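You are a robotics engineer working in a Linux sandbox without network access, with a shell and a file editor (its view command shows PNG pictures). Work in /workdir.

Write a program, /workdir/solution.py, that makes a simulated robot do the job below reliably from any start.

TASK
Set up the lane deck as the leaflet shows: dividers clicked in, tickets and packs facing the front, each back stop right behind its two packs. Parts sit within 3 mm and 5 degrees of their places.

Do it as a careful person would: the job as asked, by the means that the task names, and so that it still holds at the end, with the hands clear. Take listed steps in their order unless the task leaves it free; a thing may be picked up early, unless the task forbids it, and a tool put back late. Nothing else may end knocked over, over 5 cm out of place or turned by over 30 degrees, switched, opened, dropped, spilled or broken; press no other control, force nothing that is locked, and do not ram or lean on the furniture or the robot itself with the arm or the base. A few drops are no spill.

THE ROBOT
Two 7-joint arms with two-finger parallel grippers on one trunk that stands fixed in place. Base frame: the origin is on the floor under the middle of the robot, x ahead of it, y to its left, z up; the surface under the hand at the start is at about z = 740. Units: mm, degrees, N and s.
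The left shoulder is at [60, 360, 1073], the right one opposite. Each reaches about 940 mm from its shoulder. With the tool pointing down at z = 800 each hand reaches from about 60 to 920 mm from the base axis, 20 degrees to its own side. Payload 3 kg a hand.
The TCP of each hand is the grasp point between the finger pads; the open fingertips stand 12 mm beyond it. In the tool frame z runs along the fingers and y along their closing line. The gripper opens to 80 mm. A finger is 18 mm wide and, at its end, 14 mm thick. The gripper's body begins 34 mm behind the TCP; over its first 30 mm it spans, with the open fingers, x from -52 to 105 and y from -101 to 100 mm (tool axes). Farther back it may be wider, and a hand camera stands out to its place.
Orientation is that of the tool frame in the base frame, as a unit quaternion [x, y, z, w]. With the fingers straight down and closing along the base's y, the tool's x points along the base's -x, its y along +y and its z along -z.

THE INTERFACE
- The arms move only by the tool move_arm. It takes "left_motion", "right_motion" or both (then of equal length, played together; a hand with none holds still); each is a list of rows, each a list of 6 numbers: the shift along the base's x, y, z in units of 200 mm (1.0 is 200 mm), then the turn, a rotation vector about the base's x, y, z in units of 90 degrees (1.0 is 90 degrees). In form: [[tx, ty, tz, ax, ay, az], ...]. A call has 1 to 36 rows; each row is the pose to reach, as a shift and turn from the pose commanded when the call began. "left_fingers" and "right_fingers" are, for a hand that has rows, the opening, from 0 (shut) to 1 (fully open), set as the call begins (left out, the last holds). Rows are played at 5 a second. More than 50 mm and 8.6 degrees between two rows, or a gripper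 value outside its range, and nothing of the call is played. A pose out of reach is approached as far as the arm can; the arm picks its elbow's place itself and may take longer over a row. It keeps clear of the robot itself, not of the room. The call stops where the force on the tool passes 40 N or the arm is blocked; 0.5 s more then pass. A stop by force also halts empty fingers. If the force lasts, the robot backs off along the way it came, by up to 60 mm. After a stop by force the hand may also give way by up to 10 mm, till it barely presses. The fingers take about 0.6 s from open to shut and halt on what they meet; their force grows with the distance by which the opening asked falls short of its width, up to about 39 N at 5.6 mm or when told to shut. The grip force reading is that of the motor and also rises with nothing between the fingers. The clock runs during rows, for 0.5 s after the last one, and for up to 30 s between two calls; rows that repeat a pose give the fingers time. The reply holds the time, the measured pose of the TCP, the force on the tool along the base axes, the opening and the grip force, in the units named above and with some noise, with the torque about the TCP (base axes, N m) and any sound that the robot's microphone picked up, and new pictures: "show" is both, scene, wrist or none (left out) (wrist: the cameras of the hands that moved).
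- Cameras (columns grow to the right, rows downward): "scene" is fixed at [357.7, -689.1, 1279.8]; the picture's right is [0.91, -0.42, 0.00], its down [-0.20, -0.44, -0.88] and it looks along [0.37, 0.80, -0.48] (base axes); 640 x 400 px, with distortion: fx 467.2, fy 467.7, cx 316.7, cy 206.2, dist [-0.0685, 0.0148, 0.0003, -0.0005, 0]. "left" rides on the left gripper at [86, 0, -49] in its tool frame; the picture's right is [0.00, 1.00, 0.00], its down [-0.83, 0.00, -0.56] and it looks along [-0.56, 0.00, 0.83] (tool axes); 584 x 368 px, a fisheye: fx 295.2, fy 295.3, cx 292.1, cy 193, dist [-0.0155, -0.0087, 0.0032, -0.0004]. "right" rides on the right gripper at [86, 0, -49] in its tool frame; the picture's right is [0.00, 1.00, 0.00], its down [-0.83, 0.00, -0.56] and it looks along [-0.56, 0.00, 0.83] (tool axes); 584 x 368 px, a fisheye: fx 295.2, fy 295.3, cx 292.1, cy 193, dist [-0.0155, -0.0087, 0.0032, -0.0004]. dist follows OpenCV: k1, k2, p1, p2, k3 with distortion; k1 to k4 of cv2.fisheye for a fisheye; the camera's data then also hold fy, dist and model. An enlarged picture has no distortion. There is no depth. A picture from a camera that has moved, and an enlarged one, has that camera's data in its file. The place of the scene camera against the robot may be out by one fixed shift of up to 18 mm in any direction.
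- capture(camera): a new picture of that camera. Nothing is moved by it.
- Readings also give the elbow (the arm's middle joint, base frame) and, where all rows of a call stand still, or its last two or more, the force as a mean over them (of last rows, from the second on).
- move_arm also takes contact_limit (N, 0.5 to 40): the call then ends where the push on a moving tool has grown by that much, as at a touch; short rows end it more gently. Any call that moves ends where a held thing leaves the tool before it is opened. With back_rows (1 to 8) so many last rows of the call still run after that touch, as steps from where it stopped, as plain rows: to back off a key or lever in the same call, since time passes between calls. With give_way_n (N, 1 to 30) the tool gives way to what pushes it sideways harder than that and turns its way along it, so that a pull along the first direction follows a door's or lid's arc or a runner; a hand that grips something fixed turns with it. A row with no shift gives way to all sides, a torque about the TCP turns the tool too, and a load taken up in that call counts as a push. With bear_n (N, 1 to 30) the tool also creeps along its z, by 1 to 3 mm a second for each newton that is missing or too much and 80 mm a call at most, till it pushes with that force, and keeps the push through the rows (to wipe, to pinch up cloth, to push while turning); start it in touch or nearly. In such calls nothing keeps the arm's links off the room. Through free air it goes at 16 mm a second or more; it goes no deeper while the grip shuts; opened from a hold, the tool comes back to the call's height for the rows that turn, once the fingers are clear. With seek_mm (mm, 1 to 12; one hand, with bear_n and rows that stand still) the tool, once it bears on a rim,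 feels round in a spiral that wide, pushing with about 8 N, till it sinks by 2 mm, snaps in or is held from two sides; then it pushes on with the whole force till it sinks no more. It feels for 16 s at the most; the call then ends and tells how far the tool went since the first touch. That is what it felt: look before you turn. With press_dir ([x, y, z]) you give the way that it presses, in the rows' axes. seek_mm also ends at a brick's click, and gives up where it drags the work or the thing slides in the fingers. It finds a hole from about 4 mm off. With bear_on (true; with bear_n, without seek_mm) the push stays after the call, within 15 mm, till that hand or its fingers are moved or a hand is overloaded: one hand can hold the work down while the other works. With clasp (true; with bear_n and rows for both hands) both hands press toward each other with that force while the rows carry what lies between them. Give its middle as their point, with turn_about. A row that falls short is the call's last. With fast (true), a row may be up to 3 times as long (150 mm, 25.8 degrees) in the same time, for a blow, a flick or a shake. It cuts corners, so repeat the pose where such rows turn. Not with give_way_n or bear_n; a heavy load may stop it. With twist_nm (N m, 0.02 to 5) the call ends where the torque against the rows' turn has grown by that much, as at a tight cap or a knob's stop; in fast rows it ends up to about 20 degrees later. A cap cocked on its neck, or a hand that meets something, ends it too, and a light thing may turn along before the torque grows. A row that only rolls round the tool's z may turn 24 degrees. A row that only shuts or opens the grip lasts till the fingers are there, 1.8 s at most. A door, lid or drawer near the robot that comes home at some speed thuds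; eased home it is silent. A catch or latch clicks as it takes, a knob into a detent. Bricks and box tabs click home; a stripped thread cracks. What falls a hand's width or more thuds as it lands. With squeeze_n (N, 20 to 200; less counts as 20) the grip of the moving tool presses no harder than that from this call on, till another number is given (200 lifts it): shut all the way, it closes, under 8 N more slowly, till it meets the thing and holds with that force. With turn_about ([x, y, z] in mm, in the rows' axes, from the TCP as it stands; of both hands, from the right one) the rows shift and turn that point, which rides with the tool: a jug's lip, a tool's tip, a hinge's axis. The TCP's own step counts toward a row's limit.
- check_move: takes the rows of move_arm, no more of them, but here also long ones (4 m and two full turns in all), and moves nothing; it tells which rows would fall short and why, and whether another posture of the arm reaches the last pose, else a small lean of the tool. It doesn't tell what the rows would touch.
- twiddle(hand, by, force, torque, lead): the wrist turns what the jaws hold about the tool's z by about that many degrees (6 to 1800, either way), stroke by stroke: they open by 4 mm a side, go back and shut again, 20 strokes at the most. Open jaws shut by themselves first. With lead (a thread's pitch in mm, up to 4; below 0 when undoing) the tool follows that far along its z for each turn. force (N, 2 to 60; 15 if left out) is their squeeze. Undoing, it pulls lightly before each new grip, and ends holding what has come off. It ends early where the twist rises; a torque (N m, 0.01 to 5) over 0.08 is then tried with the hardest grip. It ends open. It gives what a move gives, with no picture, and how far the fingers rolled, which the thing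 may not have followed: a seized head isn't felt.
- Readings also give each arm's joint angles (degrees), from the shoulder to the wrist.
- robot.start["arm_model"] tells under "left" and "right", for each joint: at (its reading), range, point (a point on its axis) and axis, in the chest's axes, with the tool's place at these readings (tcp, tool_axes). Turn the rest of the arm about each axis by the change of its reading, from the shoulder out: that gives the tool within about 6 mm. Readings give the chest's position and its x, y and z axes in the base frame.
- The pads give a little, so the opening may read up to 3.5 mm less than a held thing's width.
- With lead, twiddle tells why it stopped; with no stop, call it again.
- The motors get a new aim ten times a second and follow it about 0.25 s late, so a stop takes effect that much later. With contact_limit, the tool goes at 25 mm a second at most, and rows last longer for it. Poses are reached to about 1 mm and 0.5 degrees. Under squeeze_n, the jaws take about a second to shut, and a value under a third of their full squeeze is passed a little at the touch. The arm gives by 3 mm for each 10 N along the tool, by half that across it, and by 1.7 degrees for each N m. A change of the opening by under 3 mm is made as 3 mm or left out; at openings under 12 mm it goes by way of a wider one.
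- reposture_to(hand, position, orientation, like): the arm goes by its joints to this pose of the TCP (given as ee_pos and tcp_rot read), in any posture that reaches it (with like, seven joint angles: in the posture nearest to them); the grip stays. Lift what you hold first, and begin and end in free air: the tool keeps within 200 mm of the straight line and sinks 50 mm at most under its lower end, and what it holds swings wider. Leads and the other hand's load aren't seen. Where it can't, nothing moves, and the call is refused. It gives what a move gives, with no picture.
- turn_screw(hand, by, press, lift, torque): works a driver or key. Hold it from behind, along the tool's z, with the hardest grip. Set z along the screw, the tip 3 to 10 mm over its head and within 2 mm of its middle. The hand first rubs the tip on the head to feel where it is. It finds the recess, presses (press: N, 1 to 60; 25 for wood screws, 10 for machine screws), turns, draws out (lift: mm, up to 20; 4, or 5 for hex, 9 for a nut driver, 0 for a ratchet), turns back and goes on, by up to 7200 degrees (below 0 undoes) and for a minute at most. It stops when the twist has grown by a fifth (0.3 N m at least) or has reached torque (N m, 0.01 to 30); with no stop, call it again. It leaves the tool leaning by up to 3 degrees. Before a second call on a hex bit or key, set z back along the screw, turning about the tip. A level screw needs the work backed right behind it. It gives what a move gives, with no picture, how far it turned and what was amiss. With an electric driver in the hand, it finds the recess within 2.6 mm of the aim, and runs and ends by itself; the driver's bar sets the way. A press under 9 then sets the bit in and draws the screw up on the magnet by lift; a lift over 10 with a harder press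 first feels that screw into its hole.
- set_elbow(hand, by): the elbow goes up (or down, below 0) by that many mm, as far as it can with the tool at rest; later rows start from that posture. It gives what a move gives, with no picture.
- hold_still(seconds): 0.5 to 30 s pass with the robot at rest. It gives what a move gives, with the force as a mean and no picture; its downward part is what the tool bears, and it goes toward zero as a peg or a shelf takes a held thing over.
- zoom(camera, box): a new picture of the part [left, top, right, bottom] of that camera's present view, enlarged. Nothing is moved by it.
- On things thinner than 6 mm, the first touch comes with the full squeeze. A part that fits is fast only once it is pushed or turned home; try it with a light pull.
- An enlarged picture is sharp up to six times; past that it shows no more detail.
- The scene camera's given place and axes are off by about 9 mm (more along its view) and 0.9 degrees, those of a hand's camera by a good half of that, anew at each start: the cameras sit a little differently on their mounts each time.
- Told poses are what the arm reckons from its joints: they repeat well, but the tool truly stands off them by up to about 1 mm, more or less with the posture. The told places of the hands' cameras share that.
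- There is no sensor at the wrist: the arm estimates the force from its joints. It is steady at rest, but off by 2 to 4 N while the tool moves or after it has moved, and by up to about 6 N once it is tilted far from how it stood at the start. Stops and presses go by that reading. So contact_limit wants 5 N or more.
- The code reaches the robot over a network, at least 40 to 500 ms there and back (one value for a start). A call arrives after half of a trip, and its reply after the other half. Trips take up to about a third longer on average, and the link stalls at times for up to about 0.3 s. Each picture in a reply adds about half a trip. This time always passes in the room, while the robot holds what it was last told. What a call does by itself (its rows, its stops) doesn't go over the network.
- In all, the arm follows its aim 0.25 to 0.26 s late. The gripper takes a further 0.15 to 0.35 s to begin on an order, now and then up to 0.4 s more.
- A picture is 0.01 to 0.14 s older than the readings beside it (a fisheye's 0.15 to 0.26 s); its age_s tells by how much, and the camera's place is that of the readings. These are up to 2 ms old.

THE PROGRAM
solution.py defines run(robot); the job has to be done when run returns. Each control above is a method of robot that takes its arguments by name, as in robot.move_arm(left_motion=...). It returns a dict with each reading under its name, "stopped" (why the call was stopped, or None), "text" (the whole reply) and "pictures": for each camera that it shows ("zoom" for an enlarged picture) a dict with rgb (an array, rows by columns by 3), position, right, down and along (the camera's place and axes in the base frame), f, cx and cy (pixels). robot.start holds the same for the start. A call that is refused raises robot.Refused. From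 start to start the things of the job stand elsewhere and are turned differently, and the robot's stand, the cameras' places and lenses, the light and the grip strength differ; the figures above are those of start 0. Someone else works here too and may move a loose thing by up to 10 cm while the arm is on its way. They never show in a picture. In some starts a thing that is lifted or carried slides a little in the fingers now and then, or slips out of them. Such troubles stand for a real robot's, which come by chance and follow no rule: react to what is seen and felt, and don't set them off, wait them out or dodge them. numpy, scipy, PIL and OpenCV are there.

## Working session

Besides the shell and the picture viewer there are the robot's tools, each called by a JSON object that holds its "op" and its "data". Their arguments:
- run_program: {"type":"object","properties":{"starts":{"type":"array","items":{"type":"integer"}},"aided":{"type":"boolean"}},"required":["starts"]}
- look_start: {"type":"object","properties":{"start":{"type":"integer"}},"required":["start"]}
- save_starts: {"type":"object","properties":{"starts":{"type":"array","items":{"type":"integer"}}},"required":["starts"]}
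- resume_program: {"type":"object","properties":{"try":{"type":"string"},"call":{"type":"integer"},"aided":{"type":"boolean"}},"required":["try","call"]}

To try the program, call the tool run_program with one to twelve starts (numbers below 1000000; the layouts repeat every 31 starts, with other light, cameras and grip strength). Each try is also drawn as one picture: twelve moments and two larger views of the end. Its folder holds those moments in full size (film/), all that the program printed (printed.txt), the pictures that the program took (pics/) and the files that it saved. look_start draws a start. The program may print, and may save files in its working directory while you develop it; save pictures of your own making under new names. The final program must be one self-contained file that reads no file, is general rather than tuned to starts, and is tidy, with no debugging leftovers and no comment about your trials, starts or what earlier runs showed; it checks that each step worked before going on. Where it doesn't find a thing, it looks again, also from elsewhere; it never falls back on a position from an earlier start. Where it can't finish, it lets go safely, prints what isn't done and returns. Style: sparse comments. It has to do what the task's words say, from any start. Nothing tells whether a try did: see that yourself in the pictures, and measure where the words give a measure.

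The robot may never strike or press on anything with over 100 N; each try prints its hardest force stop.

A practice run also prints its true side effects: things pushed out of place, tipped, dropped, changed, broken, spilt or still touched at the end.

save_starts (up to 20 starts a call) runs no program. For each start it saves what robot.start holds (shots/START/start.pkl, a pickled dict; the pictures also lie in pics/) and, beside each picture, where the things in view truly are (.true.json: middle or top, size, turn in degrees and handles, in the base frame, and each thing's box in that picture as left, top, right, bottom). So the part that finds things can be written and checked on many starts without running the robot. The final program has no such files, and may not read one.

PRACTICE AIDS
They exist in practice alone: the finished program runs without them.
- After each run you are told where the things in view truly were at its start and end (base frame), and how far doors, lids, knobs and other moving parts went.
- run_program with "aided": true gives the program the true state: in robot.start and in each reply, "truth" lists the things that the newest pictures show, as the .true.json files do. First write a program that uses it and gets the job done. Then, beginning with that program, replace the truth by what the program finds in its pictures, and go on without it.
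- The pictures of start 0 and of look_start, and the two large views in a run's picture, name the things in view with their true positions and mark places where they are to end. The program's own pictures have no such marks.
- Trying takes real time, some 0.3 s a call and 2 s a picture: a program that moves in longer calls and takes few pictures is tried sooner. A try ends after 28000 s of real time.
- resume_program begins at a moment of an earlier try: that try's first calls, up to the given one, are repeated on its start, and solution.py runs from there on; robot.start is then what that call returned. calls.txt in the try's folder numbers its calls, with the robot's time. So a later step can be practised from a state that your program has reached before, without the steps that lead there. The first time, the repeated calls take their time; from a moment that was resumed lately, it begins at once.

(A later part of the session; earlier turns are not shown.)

{"op": "run_program", "data": {"starts": [32,33,34,36], "aided": true}}

```text
start 32: the program ran to its end; ended at 690 s after 332 calls; force stops 0; side effects: ld fence0 is still touched; picture: runs/026_start32/film.png
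truly, at the start (base frame, mm): aloe price fence middle [778.0, 299.0, 766.0], turned -59.0 degrees; back stop middle [800.0, 184.0, 788.0], turned -59.0 degrees; aloe mini wipes pack middle [539.0, -185.0, 768.0], turned -138.0 degrees; aloe mini wipes pack middle [730.0, -336.0, 768.0], turned -60.0 degrees; peach price fence middle [812.0, 319.0, 766.0], turned -59.0 degrees; back stop middle [834.0, 204.0, 788.0], turned -59.0 degrees; peach mini wipes pack middle [693.0, -184.0, 768.0], turned -99.0 degrees; peach mini wipes pack middle [503.0, -335.0, 768.0], turned -59.0 degrees; violet price fence middle [744.0, 278.0, 766.0], turned -59.0 degrees; back stop middle [869.0, 225.0, 788.0], turned -59.0 degrees; violet mini wipes pack middle [747.0, -178.0, 768.0], turned 91.0 degrees; violet mini wipes pack middle [617.0, -325.0, 768.0], turned -91.0 degrees; lane divider middle [610.0, 207.0, 766.0], turned -74.0 degrees; lane divider middle [618.0, 270.0, 766.0], turned -88.0 degrees; lane divider middle [581.0, 312.0, 766.0], turned -91.0 degrees; lane divider middle [612.0, 370.0, 766.0], turned -93.0 degrees
truly, at the end (base frame, mm): aloe price fence middle [489.0, 4.0, 890.0], turned -78.0 degrees; back stop middle [796.0, 182.0, 788.0], turned -60.0 degrees; aloe mini wipes pack middle [539.0, -185.0, 768.0], turned -138.0 degrees; aloe mini wipes pack middle [730.0, -336.0, 768.0], turned -60.0 degrees; peach price fence middle [554.0, 10.0, 778.0], turned -91.0 degrees; back stop middle [831.0, 202.0, 788.0], turned -60.0 degrees; peach mini wipes pack middle [503.0, -335.0, 768.0], turned -59.0 degrees; violet price fence middle [553.0, -69.0, 778.0], turned -91.0 degrees; back stop middle [865.0, 222.0, 788.0], turned -60.0 degrees; violet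 mini wipes pack middle [747.0, -178.0, 768.0], turned 91.0 degrees; violet mini wipes pack middle [617.0, -325.0, 768.0], turned -91.0 degrees; lane divider middle [622.0, -30.0, 784.0], turned -91.0 degrees; lane divider middle [624.0, 130.0, 784.0], turned -91.0 degrees; lane divider middle [623.0, 50.0, 784.0], turned -91.0 degrees; lane divider middle [621.0, -110.0, 784.0], turned -91.0 degrees; lane deck middle [617.0, 10.0, 756.0], turned -91.0 degrees
, 86] [ 2.3 -0.1 -5.1  0.  -0.5 -0.4] 0.84 ERR [-0.4 -3.6 -0.6] y-3.1 tilt83
insert left <green price fence [-68.  80.  10.] h-90 u1.00> t=626
      deck [-0.  -0.9 -0.1] 0.94 [0.2, 0.3]
      inspect views[87, 88] [ 1.9  0.6  2.6  0.3  0.2 -0.4] 0.77 ERR [ 0.1 -1.5 -0.5] y-0.1 tilt1
      deck [-2.8 -0.1 -0.1] 0.7 [0.1, 0.1]
      inspect views[89, 90] [-0.1 -0.1  0.9 -0.2 -0.9  0.3] 0.67 ERR [-0.1 -2.1  0.7] y-0.3 tilt1
      deck [2.9 0.5 0.6] 0.6 [0.1, 0.2]
      inspect views[91, 92] [ 0.5  0.1 -0.2 -0.  -0.  -0.2] 0.62 ERR [ 0.  -2.1  0.5] y0.0 tilt1
the deck does not show where it was
hand_over left grip(w4 at[-2.3  0.   8.7] in[-0.3  0.   1. ]) t=658
    elbow left [-0.4, 27.0, 21.0] [-0.4, 27.0, 21.0]
    inspect views[95, 96] [-0.4 -0.1 -3.1  0.1  3.2  0.4] 0.69 ERR [-0.1 -3.5  2.3] y-0.9 tilt74
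hand_over right grip(w4 at[20.3  0.  31.3] in[ 0.3  0.  -1. ]) t=690
Traceback (most recent call last):
  File "solution.py", line 1918, in run
    try: (globals().get('dev') or _run)(robot)
         ~~~~~~~~~~~~~~~~~~~~~~~~~~~~~~^^^^^^^
  File "solution.py", line 1821, in run
    job.work()
    ~~~~~~~~^^
  File "solution.py", line 1800, in work
    self.advance(self.open_places())
    ~~~~~~~~~~~~^^^^^^^^^^^^^^^^^^^^
  File "solution.py", line 1750, in advance
    return self.deliver(hand, fitting[0]) if fitting else self.put_down(hand)
           ~~~~~~~~~~~~^^^^^^^^^^^^^^^^^^
  File "solution.py", line 1668, in deliver
    hand = self.hand_over(hand, taking)
  File "solution.py", line 1859, in g
    r=f(self,*a,**k)
  File "solution.py", line 1563, in hand_over
    self.travel(giver, pose @ giving.pose)
    ~~~~~~~~~~~^^^^^^^^^^^^^^^^^^^^^^^^^^^
  File "solution.py", line 1291, in travel
    if max(apart(hand.pose, goal)) < 0.8 and (opening is None or abs(opening - hand.gap) < 2.0):
           ~~~~~^^^^^^^^^^^^^^^^^
  File "solution.py", line 65, in apart
    return np.linalg.norm(A[:3, 3] - B[:3, 3]), np.linalg.norm(rotvec(inv(A) @ B))
                                                               ~~~~~~^^^^^^^^^^^^
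  File "solution.py", line 61, in rotvec
    return Rotation.from_matrix(T[:3, :3]).as_rotvec(degrees=True)
           ~~~~~~~~~~~~~~~~~~~~^^^^^^^^^^^
  File "scipy/spatial/transform/_rotation.pyx", line 1143, in scipy.spatial.transform._rotation.Rotation.from_matrix
ValueError: Non-positive determinant (left-handed or null coordinate frame) in rotation matrix 0: [[ 0.  0. -0.]
 [-0.  0.  0.]
 [-0.  0.  1.]].

real 923 sim 689.9 looks 97

start 33: the program ran to its end; ended at 324 s after 169 calls; force stops 0; side effects: none; picture: runs/026_start33/film.png
truly, at the start (base frame, mm): aloe price fence middle [828.0, 319.0, 766.0], turned -113.0 degrees; back stop middle [749.0, 233.0, 788.0], turned -113.0 degrees; aloe mini wipes pack middle [609.0, -213.0, 768.0], turned -75.0 degrees; aloe mini wipes pack middle [732.0, -314.0, 768.0], turned -65.0 degrees; peach price fence middle [865.0, 304.0, 766.0], turned -113.0 degrees; back stop middle [786.0, 218.0, 788.0], turned -113.0 degrees; peach mini wipes pack middle [521.0, -182.0, 768.0], turned -110.0 degrees; peach mini wipes pack middle [576.0, -361.0, 768.0], turned -61.0 degrees; violet price fence middle [791.0, 334.0, 766.0], turned -113.0 degrees; back stop middle [823.0, 202.0, 788.0], turned -113.0 degrees; violet mini wipes pack middle [799.0, -149.0, 768.0], turned -103.0 degrees; violet mini wipes pack middle [634.0, -322.0, 768.0], turned -92.0 degrees; lane divider middle [578.0, 185.0, 766.0], turned -87.0 degrees; lane divider middle [642.0, 238.0, 766.0], turned -76.0 degrees; lane divider middle [562.0, 309.0, 745.0], turned 83.0 degrees; lane divider middle [576.0, 376.0, 766.0], turned -69.0 degrees
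truly, at the end (base frame, mm): aloe price fence middle [828.0, 319.0, 766.0], turned -113.0 degrees; back stop middle [749.0, 233.0, 788.0], turned -113.0 degrees; aloe mini wipes pack middle [609.0, -213.0, 768.0], turned -75.0 degrees; aloe mini wipes pack middle [732.0, -314.0, 768.0], turned -65.0 degrees; peach price fence middle [865.0, 304.0, 766.0], turned -113.0 degrees; back stop middle [786.0, 218.0, 788.0], turned -113.0 degrees; peach mini wipes pack middle [521.0, -182.0, 768.0], turned -110.0 degrees; peach mini wipes pack middle [576.0, -361.0, 768.0], turned -61.0 degrees; violet price fence middle [791.0, 334.0, 766.0], turned -113.0 degrees; back stop middle [823.0, 202.0, 788.0], turned -113.0 degrees; violet mini wipes pack middle [799.0, -149.0, 768.0], turned -103.0 degrees; violet mini wipes pack middle [634.0, -322.0, 768.0], turned -92.0 degrees; lane divider middle [578.0, 185.0, 766.0], turned -87.0 degrees; lane divider middle [642.0, 238.0, 766.0], turned -76.0 degrees; lane divider middle [624.0, -30.0, 785.0], turned -90.0 degrees; lane divider middle [624.0, -110.0, 784.0], turned -90.0 degrees
  short 5.4 F [-0.4, -1.6, 0.8] gap 0.0
      deck [-0.   0.1  0. ] 1.0 [0.2, 0.2]
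      confirm divider views[38, 39] True [ 0.1  0.  -0.1  0.  -0.   0. ] 0.9 ERR [0.3 0.4 0.7] y0.1 tilt0
    CHECK divider 0.6 -0.1 2.7 0.4 NOT SEATED
press <divider [624.3 -29.6 785.7] h0 u1.00> <divider [  0.  -40.   15.5] h0 u1.00> t=277
  ~ right stopped in row 20 (right hand): the force on the tool changed by as mu  short 5.5 F [1.4, 0.1, 1.1] gap 0.0
      deck [ 0.  -0.1  0. ] 1.0 [0.2, 0.2]
      confirm divider views[40, 41] True [-0.  -0.2  0.  -0.2 -0.1 -0.2] 0.86 ERR [0.3 0.2 0.7] y-0.1 tilt0
    CHECK divider 0.6 -0.1 2.8 0.6 NOT SEATED
press <divider [624.3 -29.8 785.7] h-0 u1.00> <divider [  0.  -40.   15.5] h0 u1.00> t=285
  ~ right stopped in row 20 (right hand): the force on the tool changed by as mu  short 5.4 F [0.3, -0.7, 0.8] gap 0.0
      deck [-0.1 -0.  -0. ] 1.0 [0.3, 0.3]
      confirm divider views[42, 43] True [-0.   0.1  0.  -0.   0.  -0. ] 0.86 ERR [0.2 0.3 0.7] y-0.1 tilt0
    CHECK divider 0.6 -0.1 2.8 0.6 NOT SEATED
press <divider [624.2 -29.7 785.7] h-0 u1.00> <divider [  0.  -40.   15.5] h0 u1.00> t=292
  ~ right stopped in row 21 (right hand): the force on the tool changed by as mu  short 5.5 F [1.9, -1.1, -0.1] gap 0.0
      deck [0.1 0.1 0. ] 1.0 [0.2, 0.2]
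      confirm divider views[44, 45] True [ 0.1  0.3  0.   0.3  0.1 -0.2] 0.89 ERR [0.4 0.5 0.7] y-0.3 tilt0
    CHECK divider 0.7 0.1 2.8 0.4 NOT SEATED
press <divider [624.4 -29.5 785.7] h-0 u1.00> <divider [  0.  -40.   15.5] h0 u1.00> t=300
  ~ right stopped in row 21 (right hand): the force on the tool changed by as mu  short 5.3 F [1.2, -1.3, 1.6] gap 0.0
      deck [-0.2 -0.1 -0. ] 0.99 [0.3, 0.3]
      confirm divider views[46, 47] True [ 0.1 -0.1  0.  -0.2 -0.1  0.1] 0.86 ERR [0.3 0.4 0.7] y-0.2 tilt0
    CHECK divider 0.8 0.0 2.8 0.6 NOT SEATED
press <divider [624.3 -29.6 785.7] h-0 u1.00> <divider [  0.  -40.   15.5] h0 u1.00> t=308
  ~ right stopped in row 20 (right hand): the force on the tool changed by as mu  short 5.4 F [0.6, -0.4, 1.6] gap 0.0
      deck [ 0.2 -0.   0. ] 1.0 [0.2, 0.2]
      confirm divider views[48, 49] True [ 0.3  0.1 -0.   0.2 -0.   0.2] 0.89 ERR [0.8 0.3 0.7] y-0.0 tilt0
    CHECK divider 1.1 0.0 2.8 0.4 NOT SEATED
Not in place: divider, divider, divider, violet price fence, orange price fence, green price fence, violet pack, orange pack, green pack, violet pack, orange pack, green pack, back stop, back stop, back stop
real 392 sim 323.5 looks 50

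start 34: the program ran to its end; ended at 1089 s after 524 calls; force stops 0; side effects: none; picture: runs/026_start34/film.png
truly, at the start (base frame, mm): aloe price fence middle [769.0, 159.0, 766.0], turned -89.0 degrees; back stop middle [730.0, 48.0, 788.0], turned -89.0 degrees; aloe mini wipes pack middle [462.0, -309.0, 768.0], turned 141.0 degrees; aloe mini wipes pack middle [727.0, -450.0, 768.0], turned -96.0 degrees; peach price fence middle [809.0, 159.0, 766.0], turned -89.0 degrees; back stop middle [770.0, 49.0, 788.0], turned -89.0 degrees; peach mini wipes pack middle [656.0, -289.0, 768.0], turned -97.0 degrees; peach mini wipes pack middle [487.0, -441.0, 768.0], turned -109.0 degrees; violet price fence middle [729.0, 158.0, 766.0], turned -89.0 degrees; back stop middle [810.0, 49.0, 788.0], turned -89.0 degrees; violet mini wipes pack middle [730.0, -334.0, 768.0], turned -84.0 degrees; violet mini wipes pack middle [652.0, -464.0, 768.0], turned -62.0 degrees; lane divider middle [544.0, 95.0, 766.0], turned -74.0 degrees; lane divider middle [494.0, 152.0, 766.0], turned -94.0 degrees; lane divider middle [620.0, 201.0, 766.0], turned -82.0 degrees; lane divider middle [700.0, 288.0, 766.0], turned -64.0 degrees
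truly, at the end (base frame, mm): aloe price fence middle [555.0, -10.0, 778.0], turned -90.0 degrees; back stop middle [624.0, -10.0, 800.0], turned -90.0 degrees; aloe mini wipes pack middle [578.0, -11.0, 796.0], turned -90.0 degrees; aloe mini wipes pack middle [605.0, -10.0, 796.0], turned -90.0 degrees; peach price fence middle [556.0, -89.0, 778.0], turned -90.0 degrees; back stop middle [623.0, -90.0, 800.0], turned -90.0 degrees; peach mini wipes pack middle [578.0, -89.0, 796.0], turned -90.0 degrees; peach mini wipes pack middle [607.0, -90.0, 796.0], turned -90.0 degrees; violet price fence middle [556.0, -170.0, 778.0], turned -90.0 degrees; back stop middle [623.0, -170.0, 800.0], turned -90.0 degrees; violet mini wipes pack middle [607.0, -171.0, 796.0], turned -90.0 degrees; violet mini wipes pack middle [579.0, -171.0, 796.0], turned -89.0 degrees; lane divider middle [624.0, -210.0, 784.0], turned -90.0 degrees; lane divider middle [624.0, -50.0, 784.0], turned -90.0 degrees; lane divider middle [624.0, -130.0, 784.0], turned -90.0 degrees; lane divider middle [624.0, 30.0, 784.0], turned -90.0 degrees
  -0.   0.2] 0.83 ERR [ 0.2 -0.6  0.3] y0.2 tilt1
    deck [ 0.1 -0.1 -0.2] 0.89 [0.2, 0.2]
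    confirm back stop views[129, 130] True [ 0.1  0.3  0.4  1.1 -0.4  0.2] 0.82 ERR [ 1.  -0.1  0.6] y0.3 tilt0
  CHECK back stop 0.0 0.0 0.0 0.0 seated
pick <back stop [773.3  47.5 788. ] h-87 u1.00> <back stop [ 0.  0. 32.] h-90 u1.00> t=980
      confirm back stop views[131] True [-1.4 -0.8  0.  -0.2 -0.  -1. ] 0.65 ERR [ 0.6 -0.2  0. ] y-0.4 tilt0
  grasp left <back stop [772.6  48.8 788. ] h-88 u1.00> grip(w3 at[ 0.   0.  81.5] in[ 0.  0. -1.])  t=983
      confirm rack views[132] True [-0.6 -0.5 -0.  -0.   0.   0.1] 0.97 
      confirm back stop views[132, 131] True [-1.1 -1.6  0.  -0.7  0.   0.4] 0.69 ERR [-0.4  0.9  0. ] y0.1 tilt0
insert left <back stop [ 0.  0. 32.] h-90 u1.00> t=999
      deck [-0.3  0.3  0.1] 0.95 [0.2, 0.2]
      inspect views[133, 134] [ 0.7  1.1 -0.4  0.7 -0.4  0.2] 0.77 ERR [ 0.2  0.1 -0.1] y-0.2 tilt0
      deck [ 0.3  0.  -0.1] 0.91 [0.2, 0.2]
      inspect views[135, 136] [ 0.  -0.1  0.5 -0.1  0.3  0.1] 0.83 ERR [ 0.8 -0.1  0.5] y0.1 tilt1
    deck [-0.1 -0.1  0. ] 0.95 [0.2, 0.2]
    confirm back stop views[137, 138] True [ 0.5  0.2 -0.   1.  -1.1  0.1] 0.79 ERR [1.1 0.3 0.5] y0.2 tilt0
  CHECK back stop 0.0 0.0 0.0 0.0 seated
pick <back stop [732.7  46.7 788.6] h-88 u1.00> <back stop [ 0. 80. 32.] h-90 u1.00> t=1028
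      confirm back stop views[139] True [ 0.7 -1.   0.   0.  -0.  -0.2] 0.75 ERR [-0.4 -1.1  0.6] y-0.4 tilt0
  grasp left <back stop [731.6  45.9 788.6] h-88 u1.00> grip(w3 at[ 0.   0.  81.5] in[ 0.  0. -1.])  t=1033
      confirm rack views[140] True [ 0.9 -0.  -0.  -0.   0.  -0. ] 0.99 
      confirm back stop views[140, 139] True [-0.  -0.2  0.  -0.2  0.   0.1] 0.77 ERR [-0.4 -1.1  0.6] y-0.3 tilt0
insert left <back stop [ 0. 80. 32.] h-90 u1.00> t=1049
      deck [ 0.1 -0.5  0.1] 0.94 [0.2, 0.2]
      inspect views[141, 142] [ 0.1  1.1 -0.4  0.6 -1.   0.2] 0.88 ERR [ 0.4 -0.6 -0. ] y0.3 tilt0
      deck [0.3 0.2 0.2] 0.8 [0.1, 0.1]
      inspect views[143, 144] [-1.6  0.1 -0.7  0.1  1.5  0. ] 0.81 ERR [ 0.1  0.2 -0.5] y0.4 tilt1
      deck [ 0. -0. -0.] 0.7 [0.2, 0.2]
      inspect views[145, 146] [ 0.5 -0.2  0.3 -0.1 -0.1 -0. ] 0.85 ERR [ 0.8  0.1 -0.8] y0.3 tilt1
    deck [-0.2  0.2 -0.2] 0.95 [0.2, 0.2]
    confirm back stop views[147, 148] True [ 0.7  0.3  0.3 -0.3  0.2  0.9] 0.78 ERR [ 1.4 -0.9 -0.3] y1.0 tilt1
  CHECK back stop 0.0 0.0 0.0 0.0 seated
The lane deck is set up.
real 1381 sim 1089.3 looks 149

start 36: the program ran to its end; ended at 1054 s after 501 calls; force stops 0; side effects: none; picture: runs/026_start36/film.png
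truly, at the start (base frame, mm): aloe price fence middle [779.0, 253.0, 766.0], turned -82.0 degrees; back stop middle [754.0, 139.0, 788.0], turned -82.0 degrees; aloe mini wipes pack middle [545.0, -333.0, 768.0], turned -57.0 degrees; aloe mini wipes pack middle [655.0, -320.0, 768.0], turned -96.0 degrees; peach price fence middle [818.0, 258.0, 766.0], turned -82.0 degrees; back stop middle [793.0, 144.0, 788.0], turned -82.0 degrees; peach mini wipes pack middle [740.0, -220.0, 768.0], turned -117.0 degrees; peach mini wipes pack middle [521.0, -441.0, 768.0], turned -59.0 degrees; violet price fence middle [739.0, 248.0, 766.0], turned -82.0 degrees; back stop middle [833.0, 149.0, 788.0], turned -82.0 degrees; violet mini wipes pack middle [719.0, -330.0, 768.0], turned -70.0 degrees; violet mini wipes pack middle [692.0, -429.0, 768.0], turned -66.0 degrees; lane divider middle [551.0, 91.0, 766.0], turned -72.0 degrees; lane divider middle [604.0, 158.0, 766.0], turned -96.0 degrees; lane divider middle [588.0, 207.0, 766.0], turned -89.0 degrees; lane divider middle [558.0, 278.0, 766.0], turned -68.0 degrees
truly, at the end (base frame, mm): aloe price fence middle [554.0, -10.0, 778.0], turned -90.0 degrees; back stop middle [622.0, -10.0, 800.0], turned -90.0 degrees; aloe mini wipes pack middle [577.0, -10.0, 796.0], turned -90.0 degrees; aloe mini wipes pack middle [603.0, -9.0, 796.0], turned -90.0 degrees; peach price fence middle [555.0, -89.0, 778.0], turned -90.0 degrees; back stop middle [622.0, -90.0, 800.0], turned -90.0 degrees; peach mini wipes pack middle [576.0, -89.0, 796.0], turned -90.0 degrees; peach mini wipes pack middle [604.0, -90.0, 796.0], turned -90.0 degrees; violet price fence middle [555.0, -170.0, 778.0], turned -90.0 degrees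; back stop middle [623.0, -170.0, 800.0], turned -89.0 degrees; violet mini wipes pack middle [605.0, -171.0, 796.0], turned -90.0 degrees; violet mini wipes pack middle [577.0, -170.0, 796.0], turned -90.0 degrees; lane divider middle [624.0, -209.0, 784.0], turned -90.0 degrees; lane divider middle [623.0, -129.0, 784.0], turned -90.0 degrees; lane divider middle [623.0, -49.0, 784.0], turned -90.0 degrees; lane divider middle [622.0, 31.0, 784.0], turned -90.0 degrees
1.2] y-2.7 tilt0
  CHECK back stop 0.0 0.0 0.0 0.0 seated
pick <back stop [793.7 143.2 788. ] h-83 u1.00> <back stop [ 0.  0. 32.] h-90 u1.00> t=946
      confirm back stop views[131] True [-0.5  0.3  0.   1.1  0.  -1. ] 0.65 ERR [ 0.1 -0.5  0. ] y-0.6 tilt0
  grasp left <back stop [793.1 143.5 788. ] h-84 u1.00> grip(w3 at[ 0.   0.  81.5] in[ 0.  0. -1.])  t=950
      confirm rack views[132] True [-0.1 -0.2 -0.   0.   0.  -0.1] 0.98 
      confirm back stop views[132, 131] True [ 0.1  0.1 -0.   0.1  0.   0. ] 0.67 ERR [ 0.2 -0.5  0. ] y-0.5 tilt0
insert left <back stop [ 0.  0. 32.] h-90 u1.00> t=966
      deck [-0.5  0.3  0.2] 1.0 [0.2, 0.2]
      inspect views[133, 134] [-0.1  0.5  0.5  0.3  0.1 -0.4] 0.71 ERR [-0.  -0.7  0.2] y-0.3 tilt0
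      deck [ 0.3 -0.1 -0.1] 0.89 [0.2, 0.2]
      inspect views[135, 136] [-0.5 -0.2  0.  -0.   0.5  0.1] 0.74 ERR [ 0.8 -0.5  0.5] y-0.6 tilt0
    deck [-0.2  0.2  0. ] 0.97 [0.2, 0.2]
    confirm back stop views[137, 138] True [-0.9 -0.3  0.4  0.2  0.4 -1. ] 0.7 ERR [0.3 0.8 1.1] y-1.0 tilt0
  CHECK back stop 0.0 0.0 0.0 0.0 seated
pick <back stop [753.5 137.7 788. ] h-83 u1.00> <back stop [ 0. 80. 32.] h-90 u1.00> t=992
      confirm back stop views[139] True [-0.9  1.   0.   1.8 -0.   0.4] 0.77 ERR [-1.  -0.4  0. ] y0.2 tilt0
  grasp left <back stop [753.  138.6 788. ] h-83 u1.00> grip(w3 at[ 0.   0.  81.5] in[ 0.  0. -1.])  t=997
      confirm rack views[140] True [ 0.   0.2 -0.  -0.   0.   0.2] 0.99 
      confirm back stop views[140, 139] True [ 0.   0.  -0.  -0.6 -0.  -1. ] 0.83 ERR [-0.5 -0.3  0. ] y-0.8 tilt0
insert left <back stop [ 0. 80. 32.] h-90 u1.00> t=1014
      deck [-0.3 -0.3  0. ] 0.89 [0.2, 0.2]
      inspect views[141, 142] [ 0.3  0.8  0.2  0.3 -0.2 -0.3] 0.8 ERR [ 0.6 -0.6  0.8] y0.1 tilt0
      deck [0.3 0.4 0.2] 0.8 [0.1, 0.1]
      inspect views[143, 144] [-1.2 -0.3  0.4  0.   1.7  0.1] 0.7 ERR [ 0.   0.4 -0. ] y0.1 tilt0
      deck [-0.1 -0.1  0. ] 0.75 [0.1, 0.1]
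      inspect views[145, 146] [ 0.1  0.2 -0.4  0.  -0.6 -0.1] 0.73 ERR [0.4 0.5 0.6] y0.1 tilt2
      deck [ 0.1 -0.1 -0.1] 0.75 [0.1, 0.1]
      inspect views[147, 148] [-0.5  0.1  0.1 -0.   1.7  0. ] 0.67 ERR [0.1 0.1 0.6] y-0.4 tilt1
  ~ left   short 2.5 F [-0.9, 1.4, 6.0] gap 3.4
    deck [-0.4  0.1  0. ] 0.95 [0.2, 0.2]
    confirm back stop views[149, 150] True [-0.9 -1.8 -0.6 -1.2  1.5 -1.8] 0.82 ERR [-0.6  1.2  0.5] y-1.7 tilt0
  CHECK back stop 0.0 0.0 0.0 0.0 seated
The lane deck is set up.
real 1300 sim 1053.6 looks 151
```

```bash
cd /workdir && grep -v "^ *deck \[" runs/026_start32/printed.txt | cut -c1-190 | sed -n 18,175p | grep -v "~ .*short .* F .* gap 3\.\|elbow"
```

```text
    <green pack [ 539. -186.  768.] h-138 u1.00>
    <green pack [ 730.3 -336.4  768. ] h-61 u1.00>
    rack <rack [801.3 258.6 748. ] h-59 u1.00> missing [] seated 0
pick <divider [612.3 368.6 765.5] h-3 u1.00> <divider [   0.  -120.    15.5] h0 u1.00> t=86
      confirm divider views[16] True [ 1.4 -2.   0.  -0.  -0.   0.1] 0.8 ERR [ 1.6 -3.5 -0.5] y0.5 tilt0
  grasp left <divider [613.6 366.5 765.5] h-2 u1.00> grip(w3 at[ 0.  0. 41.] in[ 0.  0. -1.])  t=104
      confirm divider views[17] True [-1.2  2.4 -0.  -0.   0.  -0.3] 0.98 ERR [ 0.5 -1.  -0.5] y0.2 tilt0
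      confirm divider views[17, 16] True [ 0.1 -0.1  0.  -0.  -0.  -0.1] 0.67 ERR [ 0.7 -1.1 -0.5] y0.2 tilt0
insert left <divider [   0.  -120.    15.5] h0 u1.00> t=123
      inspect views[18, 19] [-0.1 -0.6  0.5 -0.1 -0.2 -0.1] 0.91 ERR [ 0.5 -0.4 -0.5] y-0.6 tilt1
      inspect views[20, 21] [-0.   0.   0.3  0.1 -0.1  0.1] 0.88 ERR [ 0.6 -0.6  0.2] y0.3 tilt0
  click True
    confirm divider views[22, 23] True [ 0.  -0.4  0.2 -0.7 -0.4 -0.3] 0.73 ERR [ 0.2 -0.9  0.6] y-0.3 tilt0
  CHECK divider 0.0 0.0 0.0 0.0 seated
pick <divider [610.1 205.6 765.5] h16 u1.00> <divider [  0.  -40.   15.5] h0 u1.00> t=157
      confirm divider views[24] True [-0.1 -0.4  0.  -0.   0.  -0.3] 0.78 ERR [ 0.1 -1.8 -0.5] y-0.5 tilt0
  grasp left <divider [610.1 205.2 765.5] h16 u1.00> grip(w3 at[ 0.  0. 41.] in[ 0.  0. -1.])  t=162
      confirm divider views[25] True [ 0.2  1.8 -0.  -0.   0.   0. ] 0.95 ERR [-0.2  0.  -0.5] y-0.5 tilt0
      confirm divider views[25, 24] True [-0.1 -0.3  0.   0.   0.  -0.1] 0.66 ERR [-0.2 -0.3 -0.5] y-0.5 tilt0
insert left <divider [  0.  -40.   15.5] h0 u1.00> t=179
      inspect views[26, 27] [ 0.6 -0.1  1.1 -0.  -0.6 -0.2] 0.91 ERR [ 0.  -0.3 -0.3] y-0.5 tilt1
      inspect views[28, 29] [ 0.1 -0.4  0.4  0.1  0.   0.2] 0.91 ERR [ 0.3 -0.7 -0.4] y0.3 tilt0
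  click True
    confirm divider views[30, 31] True [0.6 0.1 0.2 0.1 0.4 0.5] 0.74 ERR [ 0.4 -0.9  0.5] y-0.2 tilt0
  CHECK divider 0.0 0.0 0.0 0.0 seated
pick <divider [581.2 310.4 765.5] h-1 u1.00> <divider [ 0.  40.  15.5] h0 u1.00> t=215
      confirm divider views[32] True [ 0.7 -2.1  0.   0.  -0.   0.3] 0.87 ERR [ 0.9 -3.8 -0.5] y0.1 tilt0
  grasp left <divider [581.9 308.2 765.5] h-1 u1.00> grip(w3 at[ 0.  0. 41.] in[ 0.  0. -1.])  t=220
      confirm divider views[33] True [-1.   2.7 -0.  -0.   0.  -0.4] 0.94 ERR [-0.1 -1.1 -0.5] y-0.3 tilt0
      confirm divider views[33, 32] True [ 0.1 -0.1  0.  -0.   0.  -0. ] 0.67 ERR [ 0.  -1.2 -0.5] y-0.3 tilt0
insert left <divider [ 0.  40.  15.5] h0 u1.00> t=237
      inspect views[34, 35] [ 0.9 -0.3  0.4 -0.1 -0.5 -0.1] 0.91 ERR [ 0.7 -0.7  0.3] y-0.4 tilt0
      inspect views[36, 37] [-0.1 -0.6  0.4  0.1  0.   0.2] 0.9 ERR [ 0.4 -0.3  0. ] y-0.2 tilt0
  click True
    confirm divider views[38, 39] True [ 0.4 -0.2  0.  -0.5 -0.3  0.1] 0.75 ERR [-0.2 -0.8  0.5] y-0.2 tilt0
  CHECK divider 0.0 0.0 0.0 0.0 seated
pick <divider [618.5 268.4 765.5] h2 u1.00> <divider [  0.  120.   15.5] h0 u1.00> t=265
      confirm divider views[40] True [ 1.  -2.1  0.   0.  -0.   0.3] 0.85 ERR [ 1.6 -3.6 -0.5] y0.6 tilt0
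  grasp left <divider [619.6 266.4 765.5] h3 u1.00> grip(w3 at[ 0.  0. 41.] in[ 0.  0. -1.])  t=271
      confirm divider views[41] True [-1.1  2.8 -0.  -0.   0.  -0.3] 0.98 ERR [ 0.3 -0.9 -0.5] y0.3 tilt0
      confirm divider views[41, 40] True [ 0.1 -0.2  0.   0.   0.   0. ] 0.6 ERR [ 0.4 -1.  -0.5] y0.3 tilt0
insert left <divider [  0.  120.   15.5] h0 u1.00> t=287
      inspect views[42, 43] [-0.  -0.2  0.3 -0.1 -0.6 -0.1] 0.92 ERR [ 0.4 -0.7 -0.1] y-0.3 tilt0
      inspect views[44, 45] [ 0.1 -0.1  0.4  0.1  0.1  0.1] 0.92 ERR [ 0.5 -0.   0.5] y-0.2 tilt1
  click True
~ left   short 5.6 F [0.3, 0.4, 0.3] gap 15.1
    confirm divider views[46, 47] True [ 0.2 -0.5 -0.  -0.  -0.   0.2] 0.69 ERR [ 0.4 -1.   0.5] y-0.1 tilt0
  CHECK divider 0.0 0.0 0.0 0.0 seated
pick <violet price fence [744.1 277.3 766. ] h-59 u1.00> <violet price fence [-68. -80.  10.] h-90 u1.00> t=312
      confirm violet price fence views[48] True [-1.1  0.7 -0.   0.7 -0.  -0. ] 0.91 ERR [ 0.   0.4 -0. ] y-0.2 tilt0
  grasp left <violet price fence [744.  278.4 766. ] h-59 u1.00> grip(w4 at[ 0.  0. 31.] in[ 0.  0. -1.])  t=316
      confirm violet price fence views[49] True [ 0.  -1.4  0.  -1.3 -0.  -0.1] 0.93 ERR [-0.7 -0.   0. ] y-0.3 tilt0
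      confirm violet price fence views[49, 48] True [-0.   0.   0.  -0.2 -0.   0. ] 0.89 ERR [-0.7  0.   0. ] y-0.3 tilt0
insert left <violet price fence [-68. -80.  10.] h-90 u1.00> t=333
      inspect views[50, 51] [ 0.2  0.7  1.1  0.1  0.2 -0.3] 0.87 ERR [ 0.3 -0.8 -0. ] y0.1 tilt0
      inspect views[52, 53] [ 1.5 -0.5  0.2 -0.1 -1.2  0. ] 0.8 ERR [-0.5 -0.9  0.5] y0.1 tilt0
      inspect views[54, 55] [-0.3  0.3 -0.3  0.2 -0.2 -0. ] 0.82 ERR [ 0.2 -1.   0.5] y-0.4 tilt1
    confirm violet price fence views[56, 57] True [ 0.4  0.8 -0.   0.1  0.8  0.4] 0.93 ERR [-0.1 -1.4  0.1] y0.2 tilt0
  CHECK violet price fence 0.0 0.0 0.0 0.0 seated
pick <orange price fence [812.3 318.  766. ] h-59 u1.00> <orange price fence [-68.   0.  10.] h-90 u1.00> t=383
      confirm orange price fence views[58] True [-1.1  0.6  0.   0.6  0.  -0.1] 0.88 ERR [0.1 0.1 0. ] y-0.1 tilt0
  grasp left <orange price fence [812.1 319.1 766. ] h-59 u1.00> grip(w4 at[ 0.  0. 31.] in[ 0.  0. -1.])  t=390
      confirm orange price fence views[59] True [ 0.4 -1.  -0.  -1.3  0.  -0. ] 0.86 ERR [-0.2 -0.5 -0. ] y-0.2 tilt0
      confirm orange price fence views[59, 58] True [-0.4  0.5  0.   0.5  0.  -0.1] 0.83 ERR [-0.1 -0.  -0. ] y-0.3 tilt0
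insert left <orange price fence [-68.   0.  10.] h-90 u1.00> t=406
      inspect views[60, 61] [ 0.3  0.7  0.3  0.1  0.  -0.3] 0.66 ERR [ 0.4 -0.3  0.3] y0.2 tilt0
      inspect views[62, 63] [ 0.8 -0.3 -0.  -0.1 -0.3  0.1] 0.56 ERR [ 0.2 -1.7  0.3] y0.1 tilt0
    confirm orange price fence views[64, 65] True [ 0.2 -0.4 -0.4 -0.1 -0.3 -0. ] 0.86 ERR [-0.3 -0.6 -0.1] y0.0 tilt0
  CHECK orange price fence 0.0 0.0 0.0 0.0 seated
pick <green price fence [778.3 297.4 766. ] h-59 u1.00> <green price fence [-68.  80.  10.] h-90 u1.00> t=434
      confirm green price fence views[66] True [-1.2  1.7  0.   2.5 -0.   0. ] 0.95 ERR [ 0.4 -0.2 -0. ] y-0.2 tilt0
  grasp left <green price fence [778.4 298.8 766. ] h-59 u1.00> grip(w4 at[ 0.  0. 31.] in[ 0.  0. -1.])  t=440
      confirm green price fence views[67] True [ 0.  -2.5  0.1 -3.4 -0.  -0.4] 0.89 ERR [-0.7 -0.9  0. ] y-0.6 tilt0
      confirm green price fence views[67, 66] True [-0.1  0.2  0.   0.1 -0.   0.1] 0.87 ERR [-0.6 -0.8  0. ] y-0.5 tilt0
  ~ left stopped in row 6 (left hand): the held thing left the tool; the comman  short 0.9 F [0.3, 0.1, 0.5] gap 0.0
the green price fence slipped out of the left hand
search [776.9 297.5 811.7] t=457
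  take_stock views[68, 69, 70, 71] [586.9 107.5] [966.9 487.5] t=474
      confirm green price fence views[68, 69, 70, 71] False [0. 0. 0. 0. 0. 0.] 0.0 ERR [ 0.8 80.1 -0.6] y0.4 tilt0
    <back stop [796.7 181.4 788. ] h-60 u1.00>
    <back stop [831.4 202.1 788. ] h-60 u1.00>
    <back stop [865.3 221.3 788. ] h-59 u1.00>
    <violet pack [ 746.6 -178.2  768. ] h90 u1.00>
    <violet pack [ 618.3 -325.   768. ] h-91 u1.00>
    <orange pack [ 693.3 -185.5  768. ] h-100 u1.00>
    <orange pack [ 502.8 -335.6  768. ] h-59 u1.00>
    <green pack [ 539. -186.  768.] h-138 u1.00>
    <green pack [ 730.3 -336.4  768. ] h-61 u1.00>
    <green price fence [777.  296.7 766. ] h-60 u1.00>
    rack <rack [799.7 258.  748. ] h-60 u1.00> missing [] seated 6
pick <green price fence [777.  296.7 766. ] h-60 u1.00> <green price fence [-68.  80.  10.] h-90 u1.00> t=474
      confirm green price fence views[72] True [ 1.5 -0.8 -0.  -0.4  0.  -0.7] 0.88 ERR [-0.8 -2.9 -0. ] y-0.3 tilt0
  grasp left <green price fence [777.2 295.1 766. ] h-60 u1.00> grip(w4 at[-2.3  0.  31.3] in[-0.3  0.  -1. ])  t=479
      confirm green price fence views[73] True [-2.1  0.6  0.  -0.4 -0.   0.6] 0.98 ERR [-1.2 -0.7 -0. ] y0.3 tilt0
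      confirm green price fence views[73, 72] True [ 1.4 -0.3 -0.  -0.2  0.  -0.3] 0.8 ERR [-0.7 -2.  -0. ] y0.1 tilt0
insert left <green price fence [-68.  80.  10.] h-90 u1.00> t=496
  ~ left stopped in row 8 (left hand): the held thing left the tool; the comman  short 247.1 F [0.2, -0.9, 0.7] gap 0.0
the green price fence slipped out of the left hand
search [724.8 270.1 841.3] t=499
  take_stock views[74, 75, 76, 77, 78] [534.8  80.1] [914.8 460.1] t=518
      confirm green price fence views[74, 75, 76, 77, 78] False [0. 0. 0. 0. 0. 0.] 0.0 ERR [ 0.8 80.1 -0.6] y0.4 tilt0
    <back stop [795.9 180.7 788. ] h-62 u1.00>
    <back stop [830.2 201.3 788. ] h-61 u1.00>
    <back stop [864.7 220.4 788. ] h-60 u1.00>
    <violet pack [ 746.6 -178.2  768. ] h90 u1.00>
    <violet pack [ 618.3 -325.   768. ] h-91 u1.00>
    <orange pack [ 693.3 -185.5  768. ] h-100 u1.00>
    <orange pack [ 502.8 -335.6  768. ] h-59 u1.00>
    <green pack [ 539. -186.  768.] h-138 u1.00>
    <green pack [ 730.3 -336.4  768. ] h-61 u1.00>
    <green price fence [674.4 308.5 742. ] h105 u-0.00>
    rack <rack [797.9 257.  748. ] h-60 u1.00> missing [] seated 6
pick <green price fence [674.4 308.5 742. ] h105 u-0.00> <green price fence [-68.  80.  10.] h-90 u1.00> t=518
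      confirm green price fence views[79] True [-0.1 -0.  -0.2 -0.   0.1  0. ] 0.8 ERR [-0.8 -0.7 -0. ] y0.4 tilt90
  grasp left <green price fence [674.2 308.3 742. ] h105 u0.00> grip(w72 at[ 0. -0. 12.] in[ 0. -1.  0.])  t=526
      confirm green price fence views[80] True [-0.2 -0.   0.3 -0.   0.  -0. ] 0.87 ERR [-0.4 -0.8 -0. ] y0.4 tilt90
      confirm green price fence views[80, 79] True [ 0.2 -0.  -0.1 -0.  -0.1 -0. ] 0.84 ERR [-0.6 -0.7 -0. ] y0.3 tilt90
hand_over left grip(w4 at[13.5  0.  32.2] in[-0.5  0.  -0.9]) t=542
    inspect views[81, 82] [ 0.2 -1.6 -0.1 -0.9 -0.1  0.2] 0.86 ERR [-0.4 -0.7 -1.6] y0.2 tilt128
insert right <green price fence [-68.  80.  10.] h-90 u1.00> t=577
      inspect views[83, 84] [  1.3   0.2  38.9   0.2 179.7   0.8] 0.93 ERR [ 0.1 -1.  -0.8] y-0.6 tilt180
hand_over right grip(w4 at[20.3  0.  31.3] in[ 0.3  0.  -1. ]) t=591
    inspect views[85, 86] [ 2.3 -0.1 -5.1  0.  -0.5 -0.4] 0.84 ERR [-0.4 -3.6 -0.6] y-3.1 tilt83
insert left <green price fence [-68.  80.  10.] h-90 u1.00> t=626
      inspect views[87, 88] [ 1.9  0.6  2.6  0.3  0.2 -0.4] 0.77 ERR [ 0.1 -1.5 -0.5] y-0.1 tilt1
      inspect views[89, 90] [-0.1 -0.1  0.9 -0.2 -0.9  0.3] 0.67 ERR [-0.1 -2.1  0.7] y-0.3 tilt1
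      inspect views[91, 92] [ 0.5  0.1 -0.2 -0.  -0.  -0.2] 0.62 ERR [ 0.  -2.1  0.5] y0.0 tilt1
the deck does not show where it was
```

```bash
cd /workdir && cut -c1-190 runs/026_start33/printed.txt | sed -n 20,100p
```

```text
    <green pack [ 731.5 -313.8  768. ] h-65 u1.00>
    rack <rack [810.5 277.8 748. ] h-113 u1.00> missing [] seated 0
pick <divider [576.3 376.5 765.5] h21 u1.00> <divider [   0.  -120.    15.5] h0 u1.00> t=82
      elbow left [16.9, 3.8, -29.5] [16.9, 3.8, -29.5]
      confirm divider views[16] True [ 1.4 -1.2  0.  -0.   0.  -0.2] 0.9 ERR [ 2.  -0.1 -0.5] y-0.3 tilt0
  grasp left <divider [578.  375.9 765.5] h21 u1.00> grip(w3 at[ 0.  0. 41.] in[ 0.  0. -1.])  t=100
      confirm divider views[17] True [-1.2  1.5 -0.  -0.   0.   0. ] 0.98 ERR [ 0.4  0.8 -0.5] y-0.3 tilt0
      confirm divider views[17, 16] True [ 0.3 -0.2  0.   0.  -0.  -0. ] 0.78 ERR [ 0.7  0.8 -0.5] y-0.4 tilt0
insert left <divider [   0.  -120.    15.5] h0 u1.00> t=119
      deck [0.3 0.1 0.1] 0.99 [0.1, 0.2]
      inspect views[18, 19] [-0.4  0.6  0.   0.1 -0.5 -0. ] 0.89 ERR [0.  0.1 0.5] y-0.4 tilt0
      deck [-0.1 -0.1 -0. ] 1.0 [0.0, 0.1]
      inspect views[20, 21] [-0.4 -0.  -0.2  0.1 -0.  -0. ] 0.88 ERR [-0.5  0.8  0. ] y0.2 tilt0
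  ~ left stopped in row 9 (left hand): the force on the tool changed by as much  short 3.7 F [-1.7, 2.1, -0.1] gap 3.1
  ~ left   short 2.8 F [-2.9, 3.3, 4.6] gap 3.1
  ~ left   short 2.9 F [-4.7, 4.6, 10.0] gap 3.1
  ~ left   short 2.9 F [-5.1, 5.2, 14.9] gap 3.1
  ~ left   short 1.9 F [-6.4, 6.1, 18.4] gap 3.1
  ~ left  snap short 1.2 F [-8.8, 8.5, 19.7] gap 3.1
  ~ left   short 10.0 F [-3.2, 3.2, 2.9] gap 3.1
  click True
    deck [ 0.3 -0.3 -0. ] 1.0 [0.1, 0.1]
    confirm divider views[22, 23] True [ 0.  -0.4  1.3 -0.5 -0.  -0.3] 0.77 ERR [-0.   0.1  1.3] y-0.2 tilt0
  CHECK divider 0.0 0.0 0.0 0.0 seated
pick <divider [561.5 310.4 745. ] h-7 u-0.12> <divider [  0.  -40.   15.5] h0 u1.00> t=150
      confirm divider views[24] True [-0.6 -0.   0.1  0.   0.5  0.1] 0.88 ERR [-0.9  1.5 -0. ] y-0.2 tilt97
  grasp left <divider [561.1 310.5 745. ] h-7 u-0.12> grip(w52 at[-28.   0.  26.] in[0. 1. 0.])  t=155
      confirm divider views[25] True [ 0.9  0.  -0.   0.   0.   0. ] 0.78 ERR [ 0.1  1.4 -0. ] y-0.2 tilt97
      confirm divider views[25, 24] True [-0.6 -0.   0.   0.  -0.  -0. ] 0.79 ERR [-0.5  1.5 -0. ] y-0.2 tilt97
hand_over left grip(w3 at[20.5  0.  42.5] in[-0.5  0.  -0.9]) t=174
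    elbow left [12.3, 26.4, 21.1] [12.3, 26.4, 21.1]
    elbow right [3.2, 4.0, 22.7] [3.2, 4.0, 22.7]
    inspect views[26, 27] [ 1.5 -0.5  0.  -1.4  0.  -1.2] 0.76 ERR [-0.1  0.7 -0.1] y26.8 tilt59
insert right <divider [  0.  -40.   15.5] h0 u1.00> t=207
      deck [ 0.3  0.2 -0. ] 1.0 [0.4, 0.2]
      inspect views[28, 29] [-0.5  0.2 -0.3  0.1  0.2 -0.1] 0.9 ERR [ 0.6  0.8 -0.1] y-0.0 tilt0
      deck [-0.  -0.1 -0. ] 0.89 [0.4, 0.2]
      inspect views[30, 31] [-0.   0.1 -0.3  0.   0.2 -0. ] 0.9 ERR [ 0.8  0.7 -0.1] y-0.0 tilt0
  ~ right   short 2.9 F [0.9, 0.1, 6.4] gap 3.1
  ~ right   short 2.8 F [0.5, -1.8, 12.3] gap 3.1
  ~ right   short 1.9 F [-0.7, -2.1, 15.8] gap 3.1
  ~ right   short 2.0 F [-3.8, -3.6, 19.4] gap 3.1
  ~ right   short 2.0 F [-6.0, -5.0, 23.8] gap 3.1
  ~ right   short 2.0 F [-6.1, -4.3, 27.5] gap 3.1
  ~ right   short 1.1 F [-7.5, -4.6, 29.5] gap 3.1
  ~ right   short 1.2 F [-6.4, -5.7, 31.2] gap 3.1
  ~ right   short 0.9 F [-7.9, -6.9, 34.9] gap 3.1
  ~ right   short 11.5 F [2.2, -0.9, 9.2] gap 3.1
  click False
~ right   short 5.7 F [-0.1, -1.5, 0.1] gap 15.0
    deck [0.1 0.3 0. ] 0.96 [0.2, 0.2]
    confirm divider views[32, 33] True [-1.5 -0.2  1.8 -0.2  0.6 -0. ] 0.83 ERR [0.4 0.6 0.6] y0.3 tilt0
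  CHECK divider 0.6 -0.0 2.7 0.3 NOT SEATED
press <divider [624.4 -29.4 785.6] h0 u1.00> <divider [  0.  -40.   15.5] h0 u1.00> t=249
  ~ right stopped in row 20 (right hand): the force on the tool changed by as mu  short 5.2 F [0.1, -0.4, 1.6] gap 0.0
      deck [-0.1 -0.2 -0. ] 1.0 [0.3, 0.2]
      confirm divider views[34, 35] True [ 0.1 -0.5  0.1 -0.7 -0.3 -0.1] 0.84 ERR [0.2 0.2 0.7] y0.1 tilt0
    CHECK divider 0.5 -0.2 2.7 0.8 NOT SEATED
press <divider [624.2 -29.8 785.7] h0 u1.00> <divider [  0.  -40.   15.5] h0 u1.00> t=261
  ~ right stopped in row 21 (right hand): the force on the tool changed by as mu  short 5.2 F [0.8, -1.3, 1.9] gap 0.0
      deck [ 0.  -0.1 -0. ] 1.0 [0.2, 0.2]
      confirm divider views[36, 37] True [ 0.   0.3  0.1  0.3  0.1 -0.1] 0.88 ERR [0.3 0.3 0.7] y0.0 tilt0
    CHECK divider 0.6 -0.1 2.8 0.5 NOT SEATED
press <divider [624.3 -29.7 785.7] h0 u1.00> <divider [  0.  -40.   15.5] h0 u1.00> t=268
  ~ right stopped in row 21 (right hand): the force on the tool changed by as mu  short 5.4 F [-0.4, -1.6, 0.8] gap 0.0
      deck [-0.   0.1  0. ] 1.0 [0.2, 0.2]
      confirm divider views[38, 39] True [ 0.1  0.  -0.1  0.  -0.   0. ] 0.9 ERR [0.3 0.4 0.7] y0.1 tilt0
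    CHECK divider 0.6 -0.1 2.7 0.4 NOT SEATED
press <divider [624.3 -29.6 785.7] h0 u1.00> <divider [  0.  -40.   15.5] h0 u1.00> t=277
  ~ right stopped in row 20 (right hand): the force on the tool changed by as mu  short 5.5 F [1.4, 0.1, 1.1] gap 0.0
      deck [ 0.  -0.1  0. ] 1.0 [0.2, 0.2]
      confirm divider views[40, 41] True [-0.  -0.2  0.  -0.2 -0.1 -0.2] 0.86 ERR [0.3 0.2 0.7] y-0.1 tilt0
    CHECK divider 0.6 -0.1 2.8 0.6 NOT SEATED
press <divider [624.3 -29.8 785.7] h-0 u1.00> <divider [  0.  -40.   15.5] h0 u1.00> t=285
  ~ right stopped in row 20 (right hand): the force on the tool changed by as mu  short 5.4 F [0.3, -0.7, 0.8] gap 0.0
      deck [-0.1 -0.  -0. ] 1.0 [0.3, 0.3]
      confirm divider views[42, 43] True [-0.   0.1  0.  -0.   0.  -0. ] 0.86 ERR [0.2 0.3 0.7] y-0.1 tilt0
    CHECK divider 0.6 -0.1 2.8 0.6 NOT SEATED
press <divider [624.2 -29.7 785.7] h-0 u1.00> <divider [  0.  -40.   15.5] h0 u1.00> t=292
  ~ right stopped in row 21 (right hand): the force on the tool changed by as mu  short 5.5 F [1.9, -1.1, -0.1] gap 0.0
      deck [0.1 0.1 0. ] 1.0 [0.2, 0.2]
```

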